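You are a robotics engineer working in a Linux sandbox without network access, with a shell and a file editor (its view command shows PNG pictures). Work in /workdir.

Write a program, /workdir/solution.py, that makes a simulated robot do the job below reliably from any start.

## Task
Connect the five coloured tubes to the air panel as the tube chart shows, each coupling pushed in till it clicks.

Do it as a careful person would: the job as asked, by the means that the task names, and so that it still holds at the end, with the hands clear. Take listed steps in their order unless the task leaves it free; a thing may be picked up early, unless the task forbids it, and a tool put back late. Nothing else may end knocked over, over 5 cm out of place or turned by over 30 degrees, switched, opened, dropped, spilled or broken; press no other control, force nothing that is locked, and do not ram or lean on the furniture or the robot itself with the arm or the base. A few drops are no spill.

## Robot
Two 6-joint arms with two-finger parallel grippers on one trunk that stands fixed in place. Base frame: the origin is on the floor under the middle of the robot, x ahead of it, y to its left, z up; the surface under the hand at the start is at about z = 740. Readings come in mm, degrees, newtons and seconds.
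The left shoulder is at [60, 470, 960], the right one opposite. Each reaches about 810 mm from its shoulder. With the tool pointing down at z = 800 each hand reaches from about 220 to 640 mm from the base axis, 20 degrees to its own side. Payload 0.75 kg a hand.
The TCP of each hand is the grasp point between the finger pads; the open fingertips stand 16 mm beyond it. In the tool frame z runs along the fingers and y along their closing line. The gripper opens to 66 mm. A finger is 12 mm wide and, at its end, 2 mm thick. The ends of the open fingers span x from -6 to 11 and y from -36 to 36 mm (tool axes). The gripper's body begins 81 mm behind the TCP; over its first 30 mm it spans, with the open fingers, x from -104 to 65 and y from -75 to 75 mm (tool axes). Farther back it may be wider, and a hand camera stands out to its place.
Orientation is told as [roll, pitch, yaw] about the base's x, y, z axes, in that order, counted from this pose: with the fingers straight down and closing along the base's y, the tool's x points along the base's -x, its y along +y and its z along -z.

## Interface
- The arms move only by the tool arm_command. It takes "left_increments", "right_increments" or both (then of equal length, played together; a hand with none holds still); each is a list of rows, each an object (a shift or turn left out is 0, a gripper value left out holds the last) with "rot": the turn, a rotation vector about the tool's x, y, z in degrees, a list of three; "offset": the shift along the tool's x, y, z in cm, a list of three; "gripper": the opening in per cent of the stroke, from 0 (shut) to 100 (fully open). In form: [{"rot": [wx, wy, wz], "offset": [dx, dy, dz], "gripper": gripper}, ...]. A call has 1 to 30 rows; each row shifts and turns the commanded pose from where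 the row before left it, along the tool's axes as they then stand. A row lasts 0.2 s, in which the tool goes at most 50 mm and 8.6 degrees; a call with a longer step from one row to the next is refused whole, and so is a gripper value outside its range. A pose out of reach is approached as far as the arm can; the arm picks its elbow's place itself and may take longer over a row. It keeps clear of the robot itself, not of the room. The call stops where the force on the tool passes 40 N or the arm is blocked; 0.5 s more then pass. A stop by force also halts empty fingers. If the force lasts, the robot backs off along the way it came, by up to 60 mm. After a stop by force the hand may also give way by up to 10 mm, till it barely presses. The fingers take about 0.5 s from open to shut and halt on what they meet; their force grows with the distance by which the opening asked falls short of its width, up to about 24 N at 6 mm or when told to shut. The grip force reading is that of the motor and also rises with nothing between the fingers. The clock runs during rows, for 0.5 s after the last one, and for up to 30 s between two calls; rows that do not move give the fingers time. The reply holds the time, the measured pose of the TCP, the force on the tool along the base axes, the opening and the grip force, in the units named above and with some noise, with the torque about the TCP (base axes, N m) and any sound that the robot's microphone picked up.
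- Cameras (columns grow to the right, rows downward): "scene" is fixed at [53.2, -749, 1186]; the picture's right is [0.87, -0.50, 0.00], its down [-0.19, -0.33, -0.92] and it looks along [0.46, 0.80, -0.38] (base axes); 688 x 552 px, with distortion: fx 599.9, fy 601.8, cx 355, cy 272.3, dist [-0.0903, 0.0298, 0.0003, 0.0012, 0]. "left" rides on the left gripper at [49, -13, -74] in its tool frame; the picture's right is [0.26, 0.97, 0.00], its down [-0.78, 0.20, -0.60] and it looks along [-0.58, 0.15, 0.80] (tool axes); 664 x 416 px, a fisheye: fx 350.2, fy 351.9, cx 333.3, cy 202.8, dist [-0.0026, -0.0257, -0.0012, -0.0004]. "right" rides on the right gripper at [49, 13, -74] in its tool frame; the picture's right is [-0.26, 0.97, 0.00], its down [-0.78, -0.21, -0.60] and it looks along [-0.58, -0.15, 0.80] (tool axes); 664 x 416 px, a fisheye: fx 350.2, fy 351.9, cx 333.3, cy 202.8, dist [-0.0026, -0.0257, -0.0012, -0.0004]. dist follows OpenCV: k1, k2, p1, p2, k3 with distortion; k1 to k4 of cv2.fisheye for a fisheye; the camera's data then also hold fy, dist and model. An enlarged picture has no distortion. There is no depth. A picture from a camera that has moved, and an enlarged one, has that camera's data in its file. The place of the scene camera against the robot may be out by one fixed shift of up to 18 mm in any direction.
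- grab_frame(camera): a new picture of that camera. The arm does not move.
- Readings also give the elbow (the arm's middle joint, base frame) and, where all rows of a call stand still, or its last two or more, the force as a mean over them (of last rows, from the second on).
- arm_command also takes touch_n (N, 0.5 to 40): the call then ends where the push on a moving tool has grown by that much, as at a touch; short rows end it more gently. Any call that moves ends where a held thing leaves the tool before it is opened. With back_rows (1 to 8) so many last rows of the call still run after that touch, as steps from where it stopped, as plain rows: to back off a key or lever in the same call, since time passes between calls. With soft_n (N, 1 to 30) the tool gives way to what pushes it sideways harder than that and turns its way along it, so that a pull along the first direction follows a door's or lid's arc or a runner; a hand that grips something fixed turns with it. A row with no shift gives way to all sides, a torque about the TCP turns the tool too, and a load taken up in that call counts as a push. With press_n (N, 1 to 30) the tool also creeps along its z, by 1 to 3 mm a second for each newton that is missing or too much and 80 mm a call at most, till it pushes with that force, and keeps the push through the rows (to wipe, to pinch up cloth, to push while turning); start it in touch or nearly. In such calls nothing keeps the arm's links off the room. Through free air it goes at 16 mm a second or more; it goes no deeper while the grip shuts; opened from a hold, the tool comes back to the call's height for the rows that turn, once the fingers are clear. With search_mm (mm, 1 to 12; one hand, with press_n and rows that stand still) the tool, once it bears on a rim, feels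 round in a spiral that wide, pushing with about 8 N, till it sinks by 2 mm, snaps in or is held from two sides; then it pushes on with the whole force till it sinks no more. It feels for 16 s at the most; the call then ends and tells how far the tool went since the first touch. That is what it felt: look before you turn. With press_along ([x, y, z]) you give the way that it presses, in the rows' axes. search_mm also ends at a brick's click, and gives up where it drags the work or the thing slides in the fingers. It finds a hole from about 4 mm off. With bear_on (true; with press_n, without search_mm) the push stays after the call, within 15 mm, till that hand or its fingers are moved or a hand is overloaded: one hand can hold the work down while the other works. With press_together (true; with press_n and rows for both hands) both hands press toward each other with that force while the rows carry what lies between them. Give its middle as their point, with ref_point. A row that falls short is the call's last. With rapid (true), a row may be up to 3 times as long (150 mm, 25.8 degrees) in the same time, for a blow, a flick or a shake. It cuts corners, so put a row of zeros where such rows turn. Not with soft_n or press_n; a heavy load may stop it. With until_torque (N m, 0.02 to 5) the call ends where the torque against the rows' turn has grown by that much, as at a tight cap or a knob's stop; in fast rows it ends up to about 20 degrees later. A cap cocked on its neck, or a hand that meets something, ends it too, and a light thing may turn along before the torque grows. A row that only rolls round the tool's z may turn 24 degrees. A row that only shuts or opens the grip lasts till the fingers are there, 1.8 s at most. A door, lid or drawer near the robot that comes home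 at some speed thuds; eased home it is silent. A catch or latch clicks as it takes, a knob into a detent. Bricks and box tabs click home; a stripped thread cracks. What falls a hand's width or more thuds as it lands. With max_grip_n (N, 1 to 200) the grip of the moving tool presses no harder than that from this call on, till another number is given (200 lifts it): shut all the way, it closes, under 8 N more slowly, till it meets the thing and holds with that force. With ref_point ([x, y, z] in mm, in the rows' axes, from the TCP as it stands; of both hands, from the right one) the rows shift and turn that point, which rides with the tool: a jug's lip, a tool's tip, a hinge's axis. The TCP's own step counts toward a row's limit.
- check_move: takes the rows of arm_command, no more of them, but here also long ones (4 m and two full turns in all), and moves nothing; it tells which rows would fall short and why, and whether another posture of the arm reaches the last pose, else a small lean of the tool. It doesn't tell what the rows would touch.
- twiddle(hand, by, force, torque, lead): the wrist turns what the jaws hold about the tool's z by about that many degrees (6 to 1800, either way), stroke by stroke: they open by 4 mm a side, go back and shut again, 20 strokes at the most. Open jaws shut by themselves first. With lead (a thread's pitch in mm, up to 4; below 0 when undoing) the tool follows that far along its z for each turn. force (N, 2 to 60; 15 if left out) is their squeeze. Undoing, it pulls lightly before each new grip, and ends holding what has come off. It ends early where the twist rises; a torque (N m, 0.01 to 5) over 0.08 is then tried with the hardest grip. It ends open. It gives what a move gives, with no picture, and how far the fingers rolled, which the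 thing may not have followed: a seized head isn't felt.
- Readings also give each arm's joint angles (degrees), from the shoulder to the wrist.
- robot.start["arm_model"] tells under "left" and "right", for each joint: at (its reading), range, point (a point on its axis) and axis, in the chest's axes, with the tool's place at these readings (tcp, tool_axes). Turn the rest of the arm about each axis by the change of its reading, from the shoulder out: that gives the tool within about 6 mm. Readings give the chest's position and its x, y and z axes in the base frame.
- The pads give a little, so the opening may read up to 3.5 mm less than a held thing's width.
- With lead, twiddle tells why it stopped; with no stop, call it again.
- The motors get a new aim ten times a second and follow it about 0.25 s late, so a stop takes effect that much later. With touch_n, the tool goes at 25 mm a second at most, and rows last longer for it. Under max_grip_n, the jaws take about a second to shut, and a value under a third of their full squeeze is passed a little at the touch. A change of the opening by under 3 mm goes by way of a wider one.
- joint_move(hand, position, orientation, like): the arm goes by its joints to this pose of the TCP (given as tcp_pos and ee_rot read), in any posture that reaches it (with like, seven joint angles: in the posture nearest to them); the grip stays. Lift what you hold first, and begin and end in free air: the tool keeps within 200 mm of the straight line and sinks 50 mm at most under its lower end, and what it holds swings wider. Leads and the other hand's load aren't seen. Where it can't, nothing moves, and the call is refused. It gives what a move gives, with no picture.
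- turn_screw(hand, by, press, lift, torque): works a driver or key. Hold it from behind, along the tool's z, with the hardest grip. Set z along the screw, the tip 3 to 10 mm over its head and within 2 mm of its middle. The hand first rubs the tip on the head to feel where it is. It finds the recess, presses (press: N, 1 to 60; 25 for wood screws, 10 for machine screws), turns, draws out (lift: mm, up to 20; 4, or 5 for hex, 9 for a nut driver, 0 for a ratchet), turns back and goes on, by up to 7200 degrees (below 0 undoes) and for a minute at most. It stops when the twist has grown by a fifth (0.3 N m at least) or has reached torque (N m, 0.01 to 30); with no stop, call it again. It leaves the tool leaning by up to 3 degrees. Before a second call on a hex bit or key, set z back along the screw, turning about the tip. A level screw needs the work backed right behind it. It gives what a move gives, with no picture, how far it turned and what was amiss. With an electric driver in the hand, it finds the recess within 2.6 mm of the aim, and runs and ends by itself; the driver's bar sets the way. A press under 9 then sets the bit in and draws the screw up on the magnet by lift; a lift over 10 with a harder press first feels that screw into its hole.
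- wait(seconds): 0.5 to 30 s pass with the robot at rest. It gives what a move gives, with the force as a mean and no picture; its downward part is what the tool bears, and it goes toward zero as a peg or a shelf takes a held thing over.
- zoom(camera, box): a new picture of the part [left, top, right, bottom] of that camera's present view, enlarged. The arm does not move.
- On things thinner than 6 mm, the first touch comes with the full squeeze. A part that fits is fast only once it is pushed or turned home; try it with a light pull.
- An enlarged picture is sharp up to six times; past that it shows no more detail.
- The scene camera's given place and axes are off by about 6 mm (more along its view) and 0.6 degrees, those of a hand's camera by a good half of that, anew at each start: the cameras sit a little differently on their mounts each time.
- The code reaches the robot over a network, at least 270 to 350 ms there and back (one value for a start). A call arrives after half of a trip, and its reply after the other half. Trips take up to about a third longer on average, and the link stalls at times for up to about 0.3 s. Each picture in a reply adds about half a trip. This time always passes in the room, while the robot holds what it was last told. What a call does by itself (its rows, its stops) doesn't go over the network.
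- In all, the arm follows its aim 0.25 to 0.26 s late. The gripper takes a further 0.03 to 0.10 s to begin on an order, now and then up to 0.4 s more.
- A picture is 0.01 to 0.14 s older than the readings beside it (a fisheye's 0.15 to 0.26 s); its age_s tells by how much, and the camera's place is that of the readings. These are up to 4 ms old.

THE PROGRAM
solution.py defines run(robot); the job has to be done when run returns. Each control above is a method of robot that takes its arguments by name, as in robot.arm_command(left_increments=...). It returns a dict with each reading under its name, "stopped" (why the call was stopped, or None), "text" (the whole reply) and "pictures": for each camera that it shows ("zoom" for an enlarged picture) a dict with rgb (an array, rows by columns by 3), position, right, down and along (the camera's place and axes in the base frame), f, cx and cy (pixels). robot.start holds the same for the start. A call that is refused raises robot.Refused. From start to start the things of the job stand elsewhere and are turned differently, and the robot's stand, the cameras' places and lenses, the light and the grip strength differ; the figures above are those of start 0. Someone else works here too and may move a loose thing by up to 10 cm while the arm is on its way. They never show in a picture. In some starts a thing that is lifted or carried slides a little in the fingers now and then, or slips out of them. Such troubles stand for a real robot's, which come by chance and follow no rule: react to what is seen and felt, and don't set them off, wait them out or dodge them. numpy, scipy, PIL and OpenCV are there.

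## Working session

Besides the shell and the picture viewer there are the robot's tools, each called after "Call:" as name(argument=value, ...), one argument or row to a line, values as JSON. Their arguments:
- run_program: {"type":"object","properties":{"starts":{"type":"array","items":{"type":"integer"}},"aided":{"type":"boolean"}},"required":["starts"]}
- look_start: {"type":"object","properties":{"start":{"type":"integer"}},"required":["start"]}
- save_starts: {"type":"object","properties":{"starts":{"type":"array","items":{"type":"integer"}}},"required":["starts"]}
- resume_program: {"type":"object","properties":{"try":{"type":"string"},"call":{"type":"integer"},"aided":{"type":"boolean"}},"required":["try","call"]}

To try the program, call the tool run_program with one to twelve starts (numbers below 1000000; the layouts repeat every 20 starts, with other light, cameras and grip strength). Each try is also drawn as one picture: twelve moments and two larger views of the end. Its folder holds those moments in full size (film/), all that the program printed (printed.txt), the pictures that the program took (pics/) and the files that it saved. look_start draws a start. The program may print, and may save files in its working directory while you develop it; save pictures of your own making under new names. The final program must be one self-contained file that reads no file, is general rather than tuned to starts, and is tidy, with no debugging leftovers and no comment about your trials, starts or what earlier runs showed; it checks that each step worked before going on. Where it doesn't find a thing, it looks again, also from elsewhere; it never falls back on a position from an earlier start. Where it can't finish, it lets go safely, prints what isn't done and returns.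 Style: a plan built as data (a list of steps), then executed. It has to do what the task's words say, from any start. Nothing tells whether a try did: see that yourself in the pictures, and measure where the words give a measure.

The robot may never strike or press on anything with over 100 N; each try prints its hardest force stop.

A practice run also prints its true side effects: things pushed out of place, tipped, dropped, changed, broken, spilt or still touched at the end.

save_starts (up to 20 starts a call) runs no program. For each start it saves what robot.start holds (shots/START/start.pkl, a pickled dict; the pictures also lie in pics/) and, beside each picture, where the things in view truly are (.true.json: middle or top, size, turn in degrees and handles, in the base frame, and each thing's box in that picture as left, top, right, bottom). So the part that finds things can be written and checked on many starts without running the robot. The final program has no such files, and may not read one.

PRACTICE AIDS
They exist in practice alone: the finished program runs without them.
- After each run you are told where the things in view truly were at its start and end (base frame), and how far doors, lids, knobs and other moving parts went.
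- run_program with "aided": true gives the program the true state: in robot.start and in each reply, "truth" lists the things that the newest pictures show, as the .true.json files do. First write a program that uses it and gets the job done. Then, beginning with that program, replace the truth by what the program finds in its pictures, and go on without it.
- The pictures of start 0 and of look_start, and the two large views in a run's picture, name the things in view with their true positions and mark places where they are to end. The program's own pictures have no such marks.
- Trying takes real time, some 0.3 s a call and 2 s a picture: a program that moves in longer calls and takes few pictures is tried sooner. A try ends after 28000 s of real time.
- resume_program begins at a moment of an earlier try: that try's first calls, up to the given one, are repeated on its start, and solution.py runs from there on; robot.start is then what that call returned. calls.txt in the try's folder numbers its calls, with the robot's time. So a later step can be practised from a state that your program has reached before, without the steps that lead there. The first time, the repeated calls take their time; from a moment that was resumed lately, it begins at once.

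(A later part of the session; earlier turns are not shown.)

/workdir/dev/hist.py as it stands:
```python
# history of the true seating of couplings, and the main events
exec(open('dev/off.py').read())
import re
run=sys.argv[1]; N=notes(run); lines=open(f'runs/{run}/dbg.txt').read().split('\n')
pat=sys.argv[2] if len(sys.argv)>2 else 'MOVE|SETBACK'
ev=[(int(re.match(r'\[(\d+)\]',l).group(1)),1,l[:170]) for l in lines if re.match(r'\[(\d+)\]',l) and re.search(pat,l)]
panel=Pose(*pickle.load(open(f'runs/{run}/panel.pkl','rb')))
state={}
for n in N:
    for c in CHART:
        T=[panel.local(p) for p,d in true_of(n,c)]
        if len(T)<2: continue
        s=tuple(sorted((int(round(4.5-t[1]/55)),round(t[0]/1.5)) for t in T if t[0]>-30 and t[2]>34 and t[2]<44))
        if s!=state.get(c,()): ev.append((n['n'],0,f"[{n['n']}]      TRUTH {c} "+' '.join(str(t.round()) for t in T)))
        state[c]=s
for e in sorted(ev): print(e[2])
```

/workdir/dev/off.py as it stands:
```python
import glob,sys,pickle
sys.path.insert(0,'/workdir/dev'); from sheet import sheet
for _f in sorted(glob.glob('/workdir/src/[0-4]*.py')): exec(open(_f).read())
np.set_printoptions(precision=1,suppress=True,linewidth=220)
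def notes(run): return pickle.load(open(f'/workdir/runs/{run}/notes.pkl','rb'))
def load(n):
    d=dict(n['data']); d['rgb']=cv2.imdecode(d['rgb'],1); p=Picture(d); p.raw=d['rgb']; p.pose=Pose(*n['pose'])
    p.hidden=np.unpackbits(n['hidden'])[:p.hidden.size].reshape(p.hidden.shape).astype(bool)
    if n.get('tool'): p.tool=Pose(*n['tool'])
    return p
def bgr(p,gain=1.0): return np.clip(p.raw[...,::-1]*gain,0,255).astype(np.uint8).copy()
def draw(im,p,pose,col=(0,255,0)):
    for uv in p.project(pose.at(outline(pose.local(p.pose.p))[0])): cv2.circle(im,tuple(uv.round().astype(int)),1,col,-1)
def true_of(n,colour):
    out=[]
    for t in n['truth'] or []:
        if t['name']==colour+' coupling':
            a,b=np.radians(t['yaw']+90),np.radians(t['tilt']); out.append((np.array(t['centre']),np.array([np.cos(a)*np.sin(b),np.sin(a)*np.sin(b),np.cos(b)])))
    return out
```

Call:
run_program(
  starts=[106,111,113,118,110,102,109,100,114,101],
  aided=true,
)

```text
start 106: the program ran to its end; ended at 825 s after 547 calls; force stops 0; side effects: none; picture: runs/022_start106/film.png
truly, at the start (base frame, mm): blue tube middle [278.0, 107.0, 744.0]; blue coupling middle [377.0, 151.0, 748.0], turned -88.0 degrees; blue coupling middle [382.0, 72.0, 748.0], turned -88.0 degrees; yellow tube middle [372.0, -83.0, 746.0]; yellow coupling middle [476.0, -35.0, 748.0], turned -109.0 degrees; yellow coupling middle [450.0, -111.0, 748.0], turned -110.0 degrees; green tube middle [380.0, 394.0, 744.0]; green coupling middle [488.0, 409.0, 748.0], turned -104.0 degrees; green coupling middle [469.0, 331.0, 748.0], turned -104.0 degrees; red tube middle [284.0, -144.0, 745.0]; red coupling middle [377.0, -86.0, 749.0], turned -80.0 degrees; red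 coupling middle [391.0, -166.0, 748.0], turned -81.0 degrees; black tube middle [391.0, 164.0, 744.0]; black coupling middle [499.0, 163.0, 748.0], turned -113.0 degrees; black coupling middle [469.0, 89.0, 748.0], turned -112.0 degrees
truly, at the end (base frame, mm): blue tube middle [439.0, 243.0, 765.0]; blue coupling middle [538.0, 297.0, 780.0], turned -89.0 degrees; blue coupling middle [538.0, 188.0, 779.0], turned -90.0 degrees; yellow tube middle [452.0, 154.0, 768.0]; yellow coupling middle [538.0, 243.0, 780.0], turned -90.0 degrees; yellow coupling middle [538.0, 133.0, 780.0], turned -90.0 degrees; green tube middle [442.0, -5.0, 769.0]; green coupling middle [537.0, 78.0, 780.0], turned -90.0 degrees; green coupling middle [538.0, -87.0, 780.0], turned -91.0 degrees; red tube middle [442.0, -61.0, 771.0]; red coupling middle [538.0, 22.0, 780.0], turned -87.0 degrees; red coupling middle [538.0, -142.0, 780.0], turned -91.0 degrees; black tube middle [455.0, -115.0, 772.0]; black coupling middle [538.0, -196.0, 780.0], turned -92.0 degrees; black coupling middle [538.0, -33.0, 780.0], turned -88.0 degrees
blue tube: clicked into AIR OUT
blue tube: clicked into DRYER IN
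yellow tube: clicked into DRYER OUT
yellow tube: clicked into FILTER IN
red tube: clicked into METER OUT
red tube: clicked into MIXER IN
green tube: clicked into FILTER OUT
green tube: clicked into METER IN
black tube: clicked into COUNTER IN
black tube: clicked into MIXER OUT
All five tubes are connected.

start 111: the program ran to its end; ended at 833 s after 531 calls; force stops 0; side effects: none; picture: runs/022_start111/film.png
truly, at the start (base frame, mm): blue tube middle [438.0, 266.0, 751.0]; blue coupling middle [523.0, 191.0, 749.0], turned -153.0 degrees; blue coupling middle [429.0, 154.0, 749.0], turned -162.0 degrees; yellow tube middle [397.0, -12.0, 744.0]; yellow coupling middle [505.0, -1.0, 748.0], turned -106.0 degrees; yellow coupling middle [483.0, -78.0, 748.0], turned -106.0 degrees; green tube middle [397.0, 276.0, 744.0]; green coupling middle [456.0, 364.0, 748.0], turned -57.0 degrees; green coupling middle [504.0, 303.0, 748.0], turned -56.0 degrees; red tube middle [333.0, -167.0, 744.0]; red coupling middle [442.0, -159.0, 748.0], turned -108.0 degrees; red coupling middle [417.0, -235.0, 748.0], turned -108.0 degrees; black tube middle [347.0, 59.0, 746.0]; black coupling middle [456.0, 46.0, 748.0], turned -117.0 degrees; black coupling middle [418.0, -21.0, 749.0], turned -116.0 degrees
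truly, at the end (base frame, mm): blue tube middle [439.0, 194.0, 768.0]; blue coupling middle [538.0, 248.0, 780.0], turned -90.0 degrees; blue coupling middle [538.0, 138.0, 780.0], turned -91.0 degrees; yellow tube middle [439.0, 138.0, 770.0]; yellow coupling middle [538.0, 193.0, 780.0], turned -90.0 degrees; yellow coupling middle [538.0, 82.0, 780.0], turned -90.0 degrees; green tube middle [443.0, -54.0, 769.0]; green coupling middle [538.0, 27.0, 780.0], turned -89.0 degrees; green coupling middle [538.0, -137.0, 780.0], turned -91.0 degrees; red tube middle [442.0, -110.0, 771.0]; red coupling middle [538.0, -28.0, 780.0], turned -89.0 degrees; red coupling middle [538.0, -192.0, 780.0], turned -90.0 degrees; black tube middle [454.0, -165.0, 772.0]; black coupling middle [538.0, -247.0, 780.0], turned -93.0 degrees; black coupling middle [538.0, -83.0, 780.0], turned -88.0 degrees
blue tube: clicked into DRYER IN
blue tube: clicked into AIR OUT
yellow tube: clicked into DRYER OUT
yellow tube: clicked into FILTER IN
green tube: clicked into METER IN
green tube: clicked into FILTER OUT
red tube: clicked into METER OUT
red tube: clicked into MIXER IN
black tube: clicked into COUNTER IN
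black tube: clicked into MIXER OUT
All five tubes are connected.

start 113: the program ran to its end; ended at 836 s after 529 calls; force stops 0; side effects: none; picture: runs/022_start113/film.png
truly, at the start (base frame, mm): blue tube middle [262.0, 2.0, 744.0]; blue coupling middle [365.0, 39.0, 748.0], turned -92.0 degrees; blue coupling middle [363.0, -41.0, 748.0], turned -91.0 degrees; yellow tube middle [313.0, -220.0, 744.0]; yellow coupling middle [402.0, -157.0, 748.0], turned -76.0 degrees; yellow coupling middle [421.0, -234.0, 748.0], turned -76.0 degrees; green tube middle [308.0, 279.0, 744.0]; green coupling middle [414.0, 300.0, 748.0], turned -100.0 degrees; green coupling middle [400.0, 222.0, 748.0], turned -100.0 degrees; red tube middle [284.0, -404.0, 744.0]; red coupling middle [372.0, -340.0, 748.0], turned -75.0 degrees; red coupling middle [392.0, -417.0, 748.0], turned -75.0 degrees; black tube middle [345.0, 3.0, 749.0]; black coupling middle [448.0, 24.0, 748.0], turned -102.0 degrees; black coupling middle [433.0, -55.0, 748.0], turned -101.0 degrees
truly, at the end (base frame, mm): blue tube middle [388.0, 143.0, 767.0]; blue coupling middle [488.0, 197.0, 780.0], turned -90.0 degrees; blue coupling middle [488.0, 87.0, 780.0], turned -90.0 degrees; yellow tube middle [389.0, 87.0, 769.0]; yellow coupling middle [488.0, 143.0, 780.0], turned -90.0 degrees; yellow coupling middle [488.0, 32.0, 780.0], turned -90.0 degrees; green tube middle [393.0, -105.0, 770.0]; green coupling middle [488.0, -23.0, 780.0], turned -89.0 degrees; green coupling middle [488.0, -187.0, 780.0], turned -91.0 degrees; red tube middle [393.0, -160.0, 768.0]; red coupling middle [488.0, -78.0, 780.0], turned -89.0 degrees; red coupling middle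 [488.0, -242.0, 780.0], turned -91.0 degrees; black tube middle [405.0, -217.0, 774.0]; black coupling middle [488.0, -297.0, 780.0], turned -91.0 degrees; black coupling middle [488.0, -133.0, 780.0], turned -88.0 degrees
blue tube: clicked into DRYER IN
blue tube: clicked into AIR OUT
yellow tube: clicked into DRYER OUT
yellow tube: clicked into FILTER IN
green tube: clicked into METER IN
green tube: clicked into FILTER OUT
red tube: clicked into METER OUT
red tube: clicked into MIXER IN
black tube: clicked into COUNTER IN
black tube: clicked into MIXER OUT
All five tubes are connected.

start 118: the program ran to its end; ended at 887 s after 572 calls; force stops 0; side effects: none; picture: runs/022_start118/film.png
truly, at the start (base frame, mm): blue tube middle [366.0, 13.0, 744.0]; blue coupling middle [459.0, 70.0, 748.0], turned -80.0 degrees; blue coupling middle [472.0, -9.0, 748.0], turned -80.0 degrees; yellow tube middle [331.0, -352.0, 745.0]; yellow coupling middle [390.0, -262.0, 748.0], turned -55.0 degrees; yellow coupling middle [437.0, -325.0, 748.0], turned -54.0 degrees; green tube middle [431.0, 191.0, 744.0]; green coupling middle [521.0, 251.0, 748.0], turned -78.0 degrees; green coupling middle [538.0, 173.0, 748.0], turned -78.0 degrees; red tube middle [322.0, -513.0, 744.0]; red coupling middle [394.0, -430.0, 748.0], turned -62.0 degrees; red coupling middle [431.0, -501.0, 748.0], turned -62.0 degrees; black tube middle [391.0, -243.0, 744.0]; black coupling middle [471.0, -170.0, 748.0], turned -69.0 degrees; black coupling middle [499.0, -245.0, 748.0], turned -69.0 degrees
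truly, at the end (base frame, mm): blue tube middle [438.0, 43.0, 771.0]; blue coupling middle [538.0, 97.0, 780.0], turned -90.0 degrees; blue coupling middle [538.0, -12.0, 780.0], turned -90.0 degrees; yellow tube middle [439.0, -14.0, 769.0]; yellow coupling middle [538.0, 42.0, 780.0], turned -89.0 degrees; yellow coupling middle [538.0, -67.0, 780.0], turned -90.0 degrees; green tube middle [443.0, -207.0, 767.0]; green coupling middle [538.0, -123.0, 780.0], turned -89.0 degrees; green coupling middle [538.0, -287.0, 780.0], turned -91.0 degrees; red tube middle [454.0, -256.0, 781.0]; red coupling middle [538.0, -342.0, 780.0], turned -91.0 degrees; red coupling middle [538.0, -178.0, 780.0], turned -88.0 degrees; black tube middle [444.0, -315.0, 764.0]; black coupling middle [538.0, -233.0, 780.0], turned -89.0 degrees; black coupling middle [538.0, -397.0, 780.0], turned -91.0 degrees
black tube: clicked into MIXER OUT
black tube: clicked into COUNTER IN
green tube: clicked into METER IN
green tube: clicked into FILTER OUT
red tube: clicked into MIXER IN
red tube: clicked into METER OUT
blue tube: clicked into DRYER IN
blue tube: clicked into AIR OUT
yellow tube: clicked into FILTER IN
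yellow tube: clicked into DRYER OUT
red tube: has come loose from METER OUT
red tube: clicked into METER OUT
All five tubes are connected.

start 110: the program ran to its end; ended at 828 s after 538 calls; force stops 0; side effects: none; picture: runs/022_start110/film.png
truly, at the start (base frame, mm): blue tube middle [348.0, 34.0, 744.0]; blue coupling middle [437.0, 97.0, 748.0], turned -76.0 degrees; blue coupling middle [456.0, 19.0, 748.0], turned -76.0 degrees; yellow tube middle [324.0, -164.0, 747.0]; yellow coupling middle [418.0, -108.0, 749.0], turned -80.0 degrees; yellow coupling middle [431.0, -193.0, 748.0], turned -84.0 degrees; green tube middle [409.0, 232.0, 744.0]; green coupling middle [517.0, 219.0, 748.0], turned -118.0 degrees; green coupling middle [479.0, 149.0, 748.0], turned -118.0 degrees; red tube middle [370.0, -359.0, 744.0]; red coupling middle [474.0, -392.0, 748.0], turned -129.0 degrees; red coupling middle [423.0, -454.0, 748.0], turned -129.0 degrees; black tube middle [381.0, -97.0, 744.0]; black coupling middle [480.0, -45.0, 748.0], turned -83.0 degrees; black coupling middle [484.0, -126.0, 748.0], turned -82.0 degrees
truly, at the end (base frame, mm): blue tube middle [438.0, 91.0, 769.0]; blue coupling middle [538.0, 147.0, 780.0], turned -90.0 degrees; blue coupling middle [537.0, 37.0, 780.0], turned -89.0 degrees; yellow tube middle [438.0, 36.0, 768.0]; yellow coupling middle [538.0, 92.0, 780.0], turned -90.0 degrees; yellow coupling middle [538.0, -18.0, 780.0], turned -89.0 degrees; green tube middle [442.0, -155.0, 771.0]; green coupling middle [538.0, -73.0, 780.0], turned -89.0 degrees; green coupling middle [538.0, -237.0, 780.0], turned -91.0 degrees; red tube middle [452.0, -214.0, 779.0]; red coupling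 middle [537.0, -292.0, 780.0], turned -92.0 degrees; red coupling middle [538.0, -128.0, 780.0], turned -88.0 degrees; black tube middle [443.0, -264.0, 765.0]; black coupling middle [538.0, -183.0, 780.0], turned -89.0 degrees; black coupling middle [537.0, -347.0, 780.0], turned -91.0 degrees
black tube: clicked into COUNTER IN
black tube: clicked into MIXER OUT
green tube: clicked into METER IN
green tube: clicked into FILTER OUT
red tube: clicked into METER OUT
red tube: clicked into MIXER IN
yellow tube: clicked into DRYER OUT
yellow tube: clicked into FILTER IN
blue tube: clicked into AIR OUT
blue tube: clicked into DRYER IN
All five tubes are connected.

start 102: the program ran to its end; ended at 854 s after 544 calls; force stops 0; side effects: none; picture: runs/022_start102/film.png
truly, at the start (base frame, mm): blue tube middle [297.0, 53.0, 744.0]; blue coupling middle [398.0, 94.0, 748.0], turned -89.0 degrees; blue coupling middle [399.0, 14.0, 748.0], turned -89.0 degrees; yellow tube middle [353.0, -203.0, 744.0]; yellow coupling middle [458.0, -173.0, 748.0], turned -95.0 degrees; yellow coupling middle [450.0, -252.0, 748.0], turned -95.0 degrees; green tube middle [361.0, 200.0, 744.0]; green coupling middle [459.0, 247.0, 748.0], turned -86.0 degrees; green coupling middle [464.0, 167.0, 748.0], turned -86.0 degrees; red tube middle [382.0, -346.0, 744.0]; red coupling middle [491.0, -339.0, 748.0], turned -108.0 degrees; red coupling middle [467.0, -415.0, 748.0], turned -107.0 degrees; black tube middle [396.0, 40.0, 747.0]; black coupling middle [503.0, 68.0, 748.0], turned -99.0 degrees; black coupling middle [490.0, -11.0, 748.0], turned -99.0 degrees
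truly, at the end (base frame, mm): blue tube middle [438.0, 143.0, 768.0]; blue coupling middle [537.0, 197.0, 780.0], turned -90.0 degrees; blue coupling middle [538.0, 88.0, 780.0], turned -90.0 degrees; yellow tube middle [438.0, 87.0, 770.0]; yellow coupling middle [538.0, 142.0, 780.0], turned -89.0 degrees; yellow coupling middle [538.0, 32.0, 780.0], turned -90.0 degrees; green tube middle [442.0, -105.0, 770.0]; green coupling middle [538.0, -23.0, 780.0], turned -89.0 degrees; green coupling middle [538.0, -187.0, 780.0], turned -91.0 degrees; red tube middle [443.0, -160.0, 768.0]; red coupling middle [538.0, -78.0, 780.0], turned -89.0 degrees; red coupling middle [538.0, -242.0, 780.0], turned -91.0 degrees; black tube middle [455.0, -213.0, 772.0]; black coupling middle [538.0, -297.0, 780.0], turned -91.0 degrees; black coupling middle [538.0, -133.0, 780.0], turned -89.0 degrees
blue tube: clicked into DRYER IN
blue tube: clicked into AIR OUT
yellow tube: clicked into DRYER OUT
yellow tube: clicked into FILTER IN
green tube: clicked into METER IN
green tube: clicked into FILTER OUT
red tube: clicked into METER OUT
red tube: clicked into MIXER IN
black tube: clicked into COUNTER IN
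black tube: clicked into MIXER OUT
All five tubes are connected.

start 109: the program ran to its end; ended at 860 s after 565 calls; force stops 0; side effects: none; picture: runs/022_start109/film.png
truly, at the start (base frame, mm): blue tube middle [372.0, 97.0, 744.0]; blue coupling middle [479.0, 119.0, 748.0], turned -99.0 degrees; blue coupling middle [466.0, 40.0, 748.0], turned -99.0 degrees; yellow tube middle [356.0, -250.0, 744.0]; yellow coupling middle [460.0, -218.0, 748.0], turned -94.0 degrees; yellow coupling middle [454.0, -298.0, 748.0], turned -94.0 degrees; green tube middle [445.0, 296.0, 744.0]; green coupling middle [553.0, 280.0, 748.0], turned -120.0 degrees; green coupling middle [513.0, 211.0, 748.0], turned -120.0 degrees; red tube middle [369.0, -488.0, 744.0]; red coupling middle [438.0, -403.0, 748.0], turned -61.0 degrees; red coupling middle [477.0, -473.0, 748.0], turned -61.0 degrees; black tube middle [398.0, -133.0, 744.0]; black coupling middle [502.0, -101.0, 748.0], turned -95.0 degrees; black coupling middle [495.0, -181.0, 748.0], turned -95.0 degrees
truly, at the end (base frame, mm): blue tube middle [438.0, 93.0, 767.0]; blue coupling middle [538.0, 148.0, 780.0], turned -90.0 degrees; blue coupling middle [538.0, 38.0, 780.0], turned -91.0 degrees; yellow tube middle [438.0, 39.0, 771.0]; yellow coupling middle [538.0, 93.0, 780.0], turned -90.0 degrees; yellow coupling middle [538.0, -17.0, 780.0], turned -92.0 degrees; green tube middle [444.0, -155.0, 765.0]; green coupling middle [538.0, -73.0, 780.0], turned -89.0 degrees; green coupling middle [538.0, -237.0, 780.0], turned -91.0 degrees; red tube middle [454.0, -214.0, 781.0]; red coupling middle [538.0, -291.0, 780.0], turned -93.0 degrees; red coupling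 middle [538.0, -128.0, 780.0], turned -88.0 degrees; black tube middle [443.0, -263.0, 767.0]; black coupling middle [538.0, -183.0, 780.0], turned -89.0 degrees; black coupling middle [538.0, -347.0, 780.0], turned -91.0 degrees
blue tube: clicked into DRYER IN
blue tube: clicked into AIR OUT
yellow tube: clicked into DRYER OUT
yellow tube: clicked into FILTER IN
green tube: clicked into METER IN
green tube: clicked into FILTER OUT
black tube: clicked into MIXER OUT
black tube: clicked into COUNTER IN
red tube: clicked into METER OUT
red tube: clicked into MIXER IN
All five tubes are connected.

start 100: the program ran to its end; ended at 809 s after 512 calls; force stops 0; side effects: none; picture: runs/022_start100/film.png
truly, at the start (base frame, mm): blue tube middle [387.0, 95.0, 744.0]; blue coupling middle [491.0, 128.0, 748.0], turned -94.0 degrees; blue coupling middle [485.0, 48.0, 748.0], turned -94.0 degrees; yellow tube middle [300.0, -130.0, 745.0]; yellow coupling middle [383.0, -56.0, 748.0], turned -70.0 degrees; yellow coupling middle [409.0, -136.0, 749.0], turned -72.0 degrees; green tube middle [402.0, 328.0, 744.0]; green coupling middle [509.0, 308.0, 748.0], turned -122.0 degrees; green coupling middle [466.0, 241.0, 748.0], turned -122.0 degrees; red tube middle [333.0, -274.0, 744.0]; red coupling middle [440.0, -295.0, 748.0], turned -123.0 degrees; red coupling middle [397.0, -362.0, 748.0], turned -123.0 degrees; black tube middle [394.0, -121.0, 744.0]; black coupling middle [497.0, -85.0, 748.0], turned -93.0 degrees; black coupling middle [494.0, -165.0, 748.0], turned -93.0 degrees
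truly, at the end (base frame, mm): blue tube middle [438.0, 144.0, 769.0]; blue coupling middle [538.0, 198.0, 780.0], turned -90.0 degrees; blue coupling middle [538.0, 88.0, 780.0], turned -90.0 degrees; yellow tube middle [438.0, 88.0, 770.0]; yellow coupling middle [538.0, 143.0, 780.0], turned -90.0 degrees; yellow coupling middle [538.0, 33.0, 780.0], turned -90.0 degrees; green tube middle [442.0, -105.0, 770.0]; green coupling middle [537.0, -23.0, 780.0], turned -89.0 degrees; green coupling middle [538.0, -187.0, 780.0], turned -91.0 degrees; red tube middle [443.0, -159.0, 768.0]; red coupling middle [538.0, -77.0, 780.0], turned -90.0 degrees; red coupling middle [538.0, -242.0, 780.0], turned -91.0 degrees; black tube middle [454.0, -215.0, 772.0]; black coupling middle [538.0, -296.0, 780.0], turned -93.0 degrees; black coupling middle [538.0, -133.0, 780.0], turned -88.0 degrees
blue tube: clicked into DRYER IN
blue tube: clicked into AIR OUT
yellow tube: clicked into DRYER OUT
yellow tube: clicked into FILTER IN
green tube: clicked into METER IN
green tube: clicked into FILTER OUT
red tube: clicked into METER OUT
red tube: clicked into MIXER IN
black tube: clicked into COUNTER IN
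black tube: clicked into MIXER OUT
All five tubes are connected.

start 114: the program ran to its end; ended at 850 s after 558 calls; force stops 0; side effects: none; picture: runs/022_start114/film.png
truly, at the start (base frame, mm): blue tube middle [277.0, 40.0, 747.0]; blue coupling middle [381.0, 83.0, 748.0], turned -90.0 degrees; blue coupling middle [374.0, -19.0, 749.0], turned -100.0 degrees; yellow tube middle [385.0, -135.0, 744.0]; yellow coupling middle [478.0, -77.0, 748.0], turned -80.0 degrees; yellow coupling middle [492.0, -156.0, 748.0], turned -80.0 degrees; green tube middle [400.0, 308.0, 744.0]; green coupling middle [503.0, 344.0, 748.0], turned -92.0 degrees; green coupling middle [500.0, 265.0, 748.0], turned -92.0 degrees; red tube middle [433.0, -377.0, 744.0]; red coupling middle [514.0, -304.0, 748.0], turned -70.0 degrees; red coupling middle [542.0, -379.0, 748.0], turned -70.0 degrees; black tube middle [339.0, 4.0, 744.0]; black coupling middle [440.0, 44.0, 748.0], turned -91.0 degrees; black coupling middle [439.0, -37.0, 748.0], turned -89.0 degrees
truly, at the end (base frame, mm): blue tube middle [438.0, 193.0, 768.0]; blue coupling middle [537.0, 247.0, 780.0], turned -90.0 degrees; blue coupling middle [538.0, 138.0, 780.0], turned -90.0 degrees; yellow tube middle [439.0, 138.0, 770.0]; yellow coupling middle [538.0, 193.0, 780.0], turned -90.0 degrees; yellow coupling middle [538.0, 82.0, 780.0], turned -90.0 degrees; green tube middle [443.0, -55.0, 766.0]; green coupling middle [538.0, 27.0, 780.0], turned -89.0 degrees; green coupling middle [538.0, -137.0, 780.0], turned -91.0 degrees; red tube middle [454.0, -115.0, 781.0]; red coupling middle [538.0, -192.0, 780.0], turned -92.0 degrees; red coupling middle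 [538.0, -28.0, 780.0], turned -88.0 degrees; black tube middle [443.0, -163.0, 767.0]; black coupling middle [538.0, -83.0, 780.0], turned -89.0 degrees; black coupling middle [538.0, -247.0, 780.0], turned -91.0 degrees
blue tube: clicked into DRYER IN
blue tube: clicked into AIR OUT
yellow tube: clicked into DRYER OUT
yellow tube: clicked into FILTER IN
green tube: clicked into METER IN
green tube: clicked into FILTER OUT
black tube: clicked into MIXER OUT
black tube: clicked into COUNTER IN
red tube: clicked into METER OUT
red tube: clicked into MIXER IN
All five tubes are connected.

start 101: the program ran to its end; ended at 934 s after 566 calls; force stops 0; side effects: none; picture: runs/022_start101/film.png
truly, at the start (base frame, mm): blue tube middle [329.0, 20.0, 745.0]; blue coupling middle [389.0, 114.0, 748.0], turned -54.0 degrees; blue coupling middle [438.0, 36.0, 748.0], turned -59.0 degrees; yellow tube middle [388.0, -210.0, 744.0]; yellow coupling middle [483.0, -157.0, 748.0], turned -83.0 degrees; yellow coupling middle [494.0, -237.0, 748.0], turned -82.0 degrees; green tube middle [379.0, 133.0, 744.0]; green coupling middle [467.0, 198.0, 748.0], turned -76.0 degrees; green coupling middle [487.0, 120.0, 748.0], turned -75.0 degrees; red tube middle [333.0, -398.0, 744.0]; red coupling middle [402.0, -314.0, 748.0], turned -61.0 degrees; red coupling middle [441.0, -384.0, 748.0], turned -61.0 degrees; black tube middle [383.0, -99.0, 744.0]; black coupling middle [472.0, -37.0, 748.0], turned -77.0 degrees; black coupling middle [490.0, -115.0, 748.0], turned -77.0 degrees
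truly, at the end (base frame, mm): blue tube middle [438.0, 142.0, 770.0]; blue coupling middle [538.0, 197.0, 780.0], turned -90.0 degrees; blue coupling middle [538.0, 88.0, 780.0], turned -90.0 degrees; yellow tube middle [438.0, 87.0, 768.0]; yellow coupling middle [538.0, 142.0, 780.0], turned -90.0 degrees; yellow coupling middle [538.0, 32.0, 780.0], turned -90.0 degrees; green tube middle [442.0, -105.0, 770.0]; green coupling middle [538.0, -23.0, 780.0], turned -89.0 degrees; green coupling middle [538.0, -187.0, 780.0], turned -91.0 degrees; red tube middle [443.0, -160.0, 768.0]; red coupling middle [538.0, -78.0, 780.0], turned -90.0 degrees; red coupling middle [538.0, -242.0, 780.0], turned -91.0 degrees; black tube middle [454.0, -214.0, 772.0]; black coupling middle [538.0, -297.0, 780.0], turned -92.0 degrees; black coupling middle [538.0, -133.0, 780.0], turned -89.0 degrees
yellow tube: clicked into DRYER OUT
yellow tube: clicked into FILTER IN
blue tube: clicked into AIR OUT
blue tube: clicked into DRYER IN
green tube: clicked into METER IN
green tube: clicked into FILTER OUT
red tube: clicked into METER OUT
red tube: clicked into MIXER IN
black tube: clicked into COUNTER IN
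black tube: clicked into MIXER OUT
All five tubes are connected.
```

```bash
cd /workdir; grep -H "TEXT" runs/022_start*/dbg.txt | grep -v "heard: snap'\]" | cut -c1-220; grep -H SETBACK runs/022_start*/dbg.txt; for s in runs/022_*; do grep -m1 PLAN $s/dbg.txt; done; python3 dev/hist.py 022_start118 'MOVE|SETBACK|GAP|TUG|push|pull|width' | tail -42
```

```text
[54] PLAN ['yel/bla'] bluL0> bluL2 yelL1> yelL3 blaR@-520< greL@-20> greR7< greR4 redR8< redR5 blaR9> blaR6
[54] PLAN ['blu/gre'] bluL@340< blaR@-520< yelR@20> yelL1> yelL3 greL@-20> bluL2< bluL0 greR7< greR4 redR8< redR5 blaR9> blaR6
[53] PLAN ['bla/blu'] blaR@-520< bluL0> bluL2 yelR@20> yelL1> yelL3 greL@-20> greR7< greR4 redR8< redR5 blaR9> blaR6
[53] PLAN ['red/yel', 'blu/bla'] bluL2< bluL0 blaL@20< blaR@-360< redR@-520< yelL1> yelL3 redR8< redR5 greL4> greR7 blaR9> blaR6
[54] PLAN [] bluL0> bluL2 blaR@-520> yelR@40> yelL1> yelL3 greL@0> greR7< greR4 blaR6> blaR9 redR8> redR5
[54] PLAN ['yel/bla'] bluL@440< yelR@140< blaR9< blaR6 greL@40> greR7< greR4 redR8> redR5 yelL1> yelL3 bluL2< bluL0
[55] PLAN ['blu/gre', 'bla/yel'] blaR@-360< bluL0> bluL2 yelL1> yelL3 greL@-20> greR7< greR4 redR8< redR5 blaR9> blaR6
[54] PLAN ['bla/blu'] blaR@-520< bluL0> bluL2 yelR@40> yelL1> yelL3 greL@-20> greR7< greR4 redR8< redR5 blaR9> blaR6
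[53] PLAN ['blu/bla'] bluL0> bluL2 blaR@-520< yelR@-20< yelL1> yelL3 greL@-40> greR7< greR4 blaR6> blaR9 redR8> redR5
[54] PLAN ['yel/bla'] yelR@-520< blaR6> blaR9 greL@60> greR7< greR4 redR5< redR8 bluL0> bluL2 yelR3< yelL1
[415]      TRUTH blue [-13. 249.  40.] [-58. 128.   8.]
[415] MOVE blue left [-56.6 127.    6.4] -27 port 2 spot None mate 0
[423]   width 14.50 squeeze 28.40
[443]   push True -0.7/-4(-1.2,0.7) 1.8/-6(0.1,0.8) 0.9/-1(0.7,-1.0) 2.6/-0(0.6,-0.1) 3.9/1(0.5,0.1) 5.3/4(0.3,-0.1) 8.3/6(0.4,-0.3) 9.4/7(0.4,-0.2) 9.7/8(0.4,-0.2) 11.0/
[445]   pull -0.22 -2.11
[452]      TRUTH blue [-13. 249.  40.] [-13. 140.  40.]
[452] MOVE yellow right [ -94.1 -558.2    8.1] 6 port 3 spot None mate 1
[460]   width 14.50 squeeze 27.50
[481]   push True -1.6/2(0.1,-0.2) 1.4/2(-2.0,0.3) 3.3/4(-0.3,-0.5) 4.4/5(-0.1,-0.2) 5.4/7(-0.1,-0.5) 7.5/8(-0.4,-0.3) 8.5/10(-0.5,-0.4) 9.1/12(-0.2,-0.1) 10.0/14(0.0,-0.
[483]   pull -0.31 -5.20
[490]      TRUTH yellow [-68. 211.   8.] [-13.  85.  40.]
[490] MOVE yellow left [-65.9 209.8   8.3] 31 port 1 spot None mate 0
[499]   width 14.90 squeeze 28.20
[520]   push True -1.1/-2(-0.7,-0.5) 0.8/1(-0.8,0.5) 1.7/-0(-0.5,0.6) 2.5/-0(0.6,-0.2) 3.8/3(0.1,0.1) 4.8/2(0.2,-0.2) 7.1/4(0.3,-0.1) 8.0/7(0.3,-0.1) 8.5/8(0.1,-0.1) 9.8/
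[522]   pull -0.10 -3.30
[527]      TRUTH yellow [-13. 194.  40.] [-13.  85.  40.]
[527] GAP 0 blue -0.84 share 0.94 match 0.94 fix (array([0.1, 0.5, 0.4]), (np.int64(171), np.int64(38))) err [ 1.5 -1.7  0.2] 1 pitch 0 head 1
[527] GAP 1 yellow -0.29 share 0.69 match 0.79 fix (array([0.1, 0.5, 0.4]), (np.int64(171), np.int64(38))) err [ 1.  -2.2  0.6] 2 pitch -1 head 1
[531] GAP 2 blue -1.05 share 0.96 match 0.82 fix (array([0.3, 0.1, 0.1]), (np.int64(193), np.int64(46))) err [ 1.9 -2.5  0.3] 2 pitch -1 head 0
[531] GAP 3 yellow 0.02 share 0.71 match 0.74 fix (array([0.3, 0.1, 0.1]), (np.int64(193), np.int64(46))) err [ 0.9 -2.9  0.6] 3 pitch -2 head -1
[534] GAP 4 green -0.59 share 0.84 match 0.93 fix (array([ 0. , -0.1, -0.1]), (np.int64(180), np.int64(38))) err [ 1.6 -2.2  0.1] 0 pitch 0 head 1
[534] GAP 5 red -0.70 share 0.76 match 0.89 fix (array([ 0. , -0.1, -0.1]), (np.int64(180), np.int64(38))) err [ 1.7 -2.5  0.5] 2 pitch 1 head 3
[536] GAP 6 black -0.36 share 0.77 match 0.88 fix (array([ 0.2,  0.1, -0.2]), (np.int64(185), np.int64(39))) err [ 1.5 -2.1  0.2] 1 pitch 1 head 1
[536] GAP 7 green -0.16 share 0.81 match 0.97 fix (array([ 0.2,  0.1, -0.2]), (np.int64(185), np.int64(39))) err [ 1.3 -3.  -0. ] 0 pitch 0 head -1
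[538] GAP 8 red 2.28 share 0.78 match 0.85 fix (array([ 0.2,  0. , -0.2]), (np.int64(186), np.int64(46))) err [ 2.  -2.8  0.5] 1 pitch 2 head -3
[538] GAP 9 black -0.05 share 0.95 match 0.68 fix (array([ 0.2,  0. , -0.2]), (np.int64(186), np.int64(46))) err [ 1.3 -2.8  0.2] 1 pitch 1 head -1
[540] GAP 8 red 2.31 share 0.75 match 0.83 fix (array([ 0.4,  0.3, -0.1]), (np.int64(205), np.int64(54))) err [ 1.9 -3.   0.7] 0 pitch 1 head -3
[542] GAP 8 red 2.53 share 0.88 match 0.98 fix (array([ 0.6,  0.2, -0.2]), (np.int64(194), np.int64(56))) err [ 1.7 -3.   0.1] 0 pitch 1 head -3
[547]   width 14.50 squeeze 28.10
[551]   push True 9.8/4(0.6,-0.1) 10.1/5(0.6,-0.1) 11.2/6(0.3,-0.2) 12.4/7(0.2,-0.2)
[553]   pull -0.28 -6.10
[558]      TRUTH red [ -13. -190.   40.] [-13. -26.  40.]
[558] GAP 8 red -1.09 share 0.71 match 0.89 fix (array([-0. ,  0. , -0.1]), (np.int64(182), np.int64(40))) err [ 2.3 -2.4  0.6] 1 pitch 2 head -1
[558] GAP 9 black -0.02 share 0.95 match 0.67 fix (array([-0. ,  0. , -0.1]), (np.int64(182), np.int64(40))) err [ 1.3 -2.8  0.2] 1 pitch 1 head -1
[560] GAP 6 black -0.39 share 0.77 match 0.88 fix (array([ 0.6,  0. , -0. ]), (np.int64(183), np.int64(38))) err [ 1.5 -2.1  0.2] 1 pitch 1 head 1
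[560] GAP 7 green -0.18 share 0.83 match 0.97 fix (array([ 0.6,  0. , -0. ]), (np.int64(183), np.int64(38))) err [ 1.3 -3.  -0. ] 0 pitch 0 head -1
[562] GAP 4 green -0.61 share 0.82 match 0.94 fix (array([0.2, 0. , 0.1]), (np.int64(179), np.int64(38))) err [ 1.6 -2.2  0. ] 0 pitch 0 head 1
[562] GAP 5 red -0.73 share 0.76 match 0.89 fix (array([0.2, 0. , 0.1]), (np.int64(179), np.int64(38))) err [ 1.8 -2.5  0.5] 2 pitch 1 head 3
[564] GAP 2 blue -0.87 share 0.96 match 0.87 fix (array([0.2, 0.1, 0.1]), (np.int64(195), np.int64(46))) err [ 1.7 -2.5  0.4] 2 pitch -1 head 0
[564] GAP 3 yellow -0.03 share 0.71 match 0.75 fix (array([0.2, 0.1, 0.1]), (np.int64(195), np.int64(46))) err [ 0.9 -2.9  0.5] 3 pitch -2 head -1
[568] GAP 0 blue -0.85 share 0.90 match 0.91 fix (array([0.3, 0.4, 0.3]), (np.int64(164), np.int64(36))) err [ 1.5 -1.7  0.3] 1 pitch 0 head 0
[568] GAP 1 yellow -0.28 share 0.66 match 0.76 fix (array([0.3, 0.4, 0.3]), (np.int64(164), np.int64(36))) err [ 1.  -2.3  0.6] 2 pitch -1 head 1
```

```bash
cd /workdir; python3 dev/hist.py 022_start118 'MOVE|SETBACK|TUG|pull' | head -48 | cut -c1-150; grep -E "push|held|port " runs/022_start118/dbg.txt | sed -n '13,24p' | cut -c1-520
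```

```text
[54] MOVE yellow right [-112.8 -175.7    7.6] 35 port None spot -520.00 mate 1
[81] MOVE black right [-78.9 -20.    6.9] 21 port 6 spot None mate -1
[117]   pull -0.20 -6.10
[123]      TRUTH black [-13. -81.  40.] [ -53. -195.    8.]
[123] MOVE black right [ -52.8 -197.3    6.8] -22 port 9 spot None mate 0
[157]   pull 0.05 -2.80
[163]      TRUTH black [-13. -81.  40.] [ -13. -245.   40.]
[169] MOVE green left [-27.9 402.7   6.9] 12 port None spot 60.00 mate -1
[192] MOVE green right [-94.   -1.    6.3] -9 port 7 spot None mate 1
[228]   pull -0.16 -4.30
[234]      TRUTH green [-56. -19.   8.] [ -13. -136.   40.]
[234] MOVE green right [-54.6 -21.5   6.4] 25 port 4 spot None mate 0
[268]   pull -0.65 -3.80
[274]      TRUTH green [-13.  29.  40.] [ -13. -135.   40.]
[280] MOVE red right [-120.7 -352.1    6.8] 28 port 5 spot None mate 1
[314]   pull 0.00 -4.20
[320]      TRUTH red [-54.  90.   8.] [-13. -25.  40.]
[320] MOVE red right [-53.1  87.4   7. ] 24 port 8 spot None mate 0
[362]   pull -0.31 -6.80
[368]      TRUTH red [ -16. -189.   40.] [-13. -26.  40.]
[374] MOVE blue left [-91.  220.1   5.6] 10 port 0 spot None mate -1
[409]   pull -0.02 -2.41
[415]      TRUTH blue [-13. 249.  40.] [-58. 128.   8.]
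[415] MOVE blue left [-56.6 127.    6.4] -27 port 2 spot None mate 0
[445]   pull -0.22 -2.11
[452]      TRUTH blue [-13. 249.  40.] [-13. 140.  40.]
[452] MOVE yellow right [ -94.1 -558.2    8.1] 6 port 3 spot None mate 1
[483]   pull -0.31 -5.20
[490]      TRUTH yellow [-68. 211.   8.] [-13.  85.  40.]
[490] MOVE yellow left [-65.9 209.8   8.3] 31 port 1 spot None mate 0
[522]   pull -0.10 -3.30
[527]      TRUTH yellow [-13. 194.  40.] [-13.  85.  40.]
[553]   pull -0.28 -6.10
[558]      TRUTH red [ -13. -190.   40.] [-13. -26.  40.]
[207]   port [0.3 0.3 0.2] (np.int64(32), np.int64(26)) cost 0.03
[226]   push True -0.6/-0(0.2,0.1) 0.2/-1(0.0,0.2) 1.8/-2(0.2,0.7) 3.0/-1(-1.1,-0.2) 3.8/0(-0.6,-0.6) 5.2/1(-0.5,-0.6) 6.1/4(-0.5,-0.6) 7.1/3(-0.5,-0.6) 8.2/4(-0.7,-0.4) 9.4/6(-0.4,-0.7) 10.2/10(-0.4,-0.9) 10.5/9(-0.4,-0.8) 10.7/11(-0.3,-0.8) 11.2/14(-0.2,-0.8) 13.5/12(-0.5,-0.6) 14.2/12(-0.5,-0.8)
[234] MOVE green right [-54.6 -21.5   6.4] 25 port 4 spot None mate 0
[248]   held [ 1.7 -0.4 13.4] moved [-2.5 -0.4  1.1] 2.20 err [ 2.6 -2.2 -0.5] 2 pitch 2 head 0 share 0.80
[248]   port [0.2 0.3 0.4] (np.int64(27), np.int64(22)) cost 0.00
[266]   push True -1.4/0(0.3,0.3) 0.3/0(-0.2,0.0) 1.4/0(-0.6,-1.1) 2.9/0(0.5,-0.2) 4.1/2(-0.4,-0.8) 4.3/1(-0.3,-0.7) 5.6/1(-0.1,-0.6) 6.2/4(-0.3,-0.6) 8.3/4(-0.5,-0.6) 9.2/7(-0.5,-0.9) 9.5/11(-0.3,-0.8) 10.5/12(-0.2,-1.0) 11.0/15(-0.1,-1.0) 13.2/12(-0.5,-0.8) 15.2/13(-0.3,-1.0)
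[280] MOVE red right [-120.7 -352.1    6.8] 28 port 5 spot None mate 1
[295]   held [ 0.5 -0.3 13.9] moved [-1.4 -0.3  0.3] 1.60 err [ 2.2 -2.   0.3] 1 pitch 1 head -1 share 0.85
[295]   port [0.7 0.4 0.4] (np.int64(29), np.int64(24)) cost 0.00
[312]   push True -1.0/1(-0.4,0.3) 0.6/0(0.8,0.2) 1.6/1(0.4,-0.3) 3.1/1(-0.2,-0.5) 3.3/2(-0.1,-0.4) 4.2/4(0.1,-0.3) 4.8/4(-0.2,-0.5) 6.4/3(-0.4,-0.2) 7.7/6(-0.3,-0.1) 8.4/9(0.1,-0.5) 8.9/12(-0.0,-0.3) 9.7/12(0.0,-0.4) 11.8/12(-0.4,-0.3) 13.9/15(-0.2,-0.5)
[320] MOVE red right [-53.1  87.4   7. ] 24 port 8 spot None mate 0
[334]   held [-2.2 -0.6 16. ] moved [-3.6 -0.6  4.1] 2.98 err [ 5.  -3.2 -1.2] 2 pitch 2 head -1 share 0.71
```

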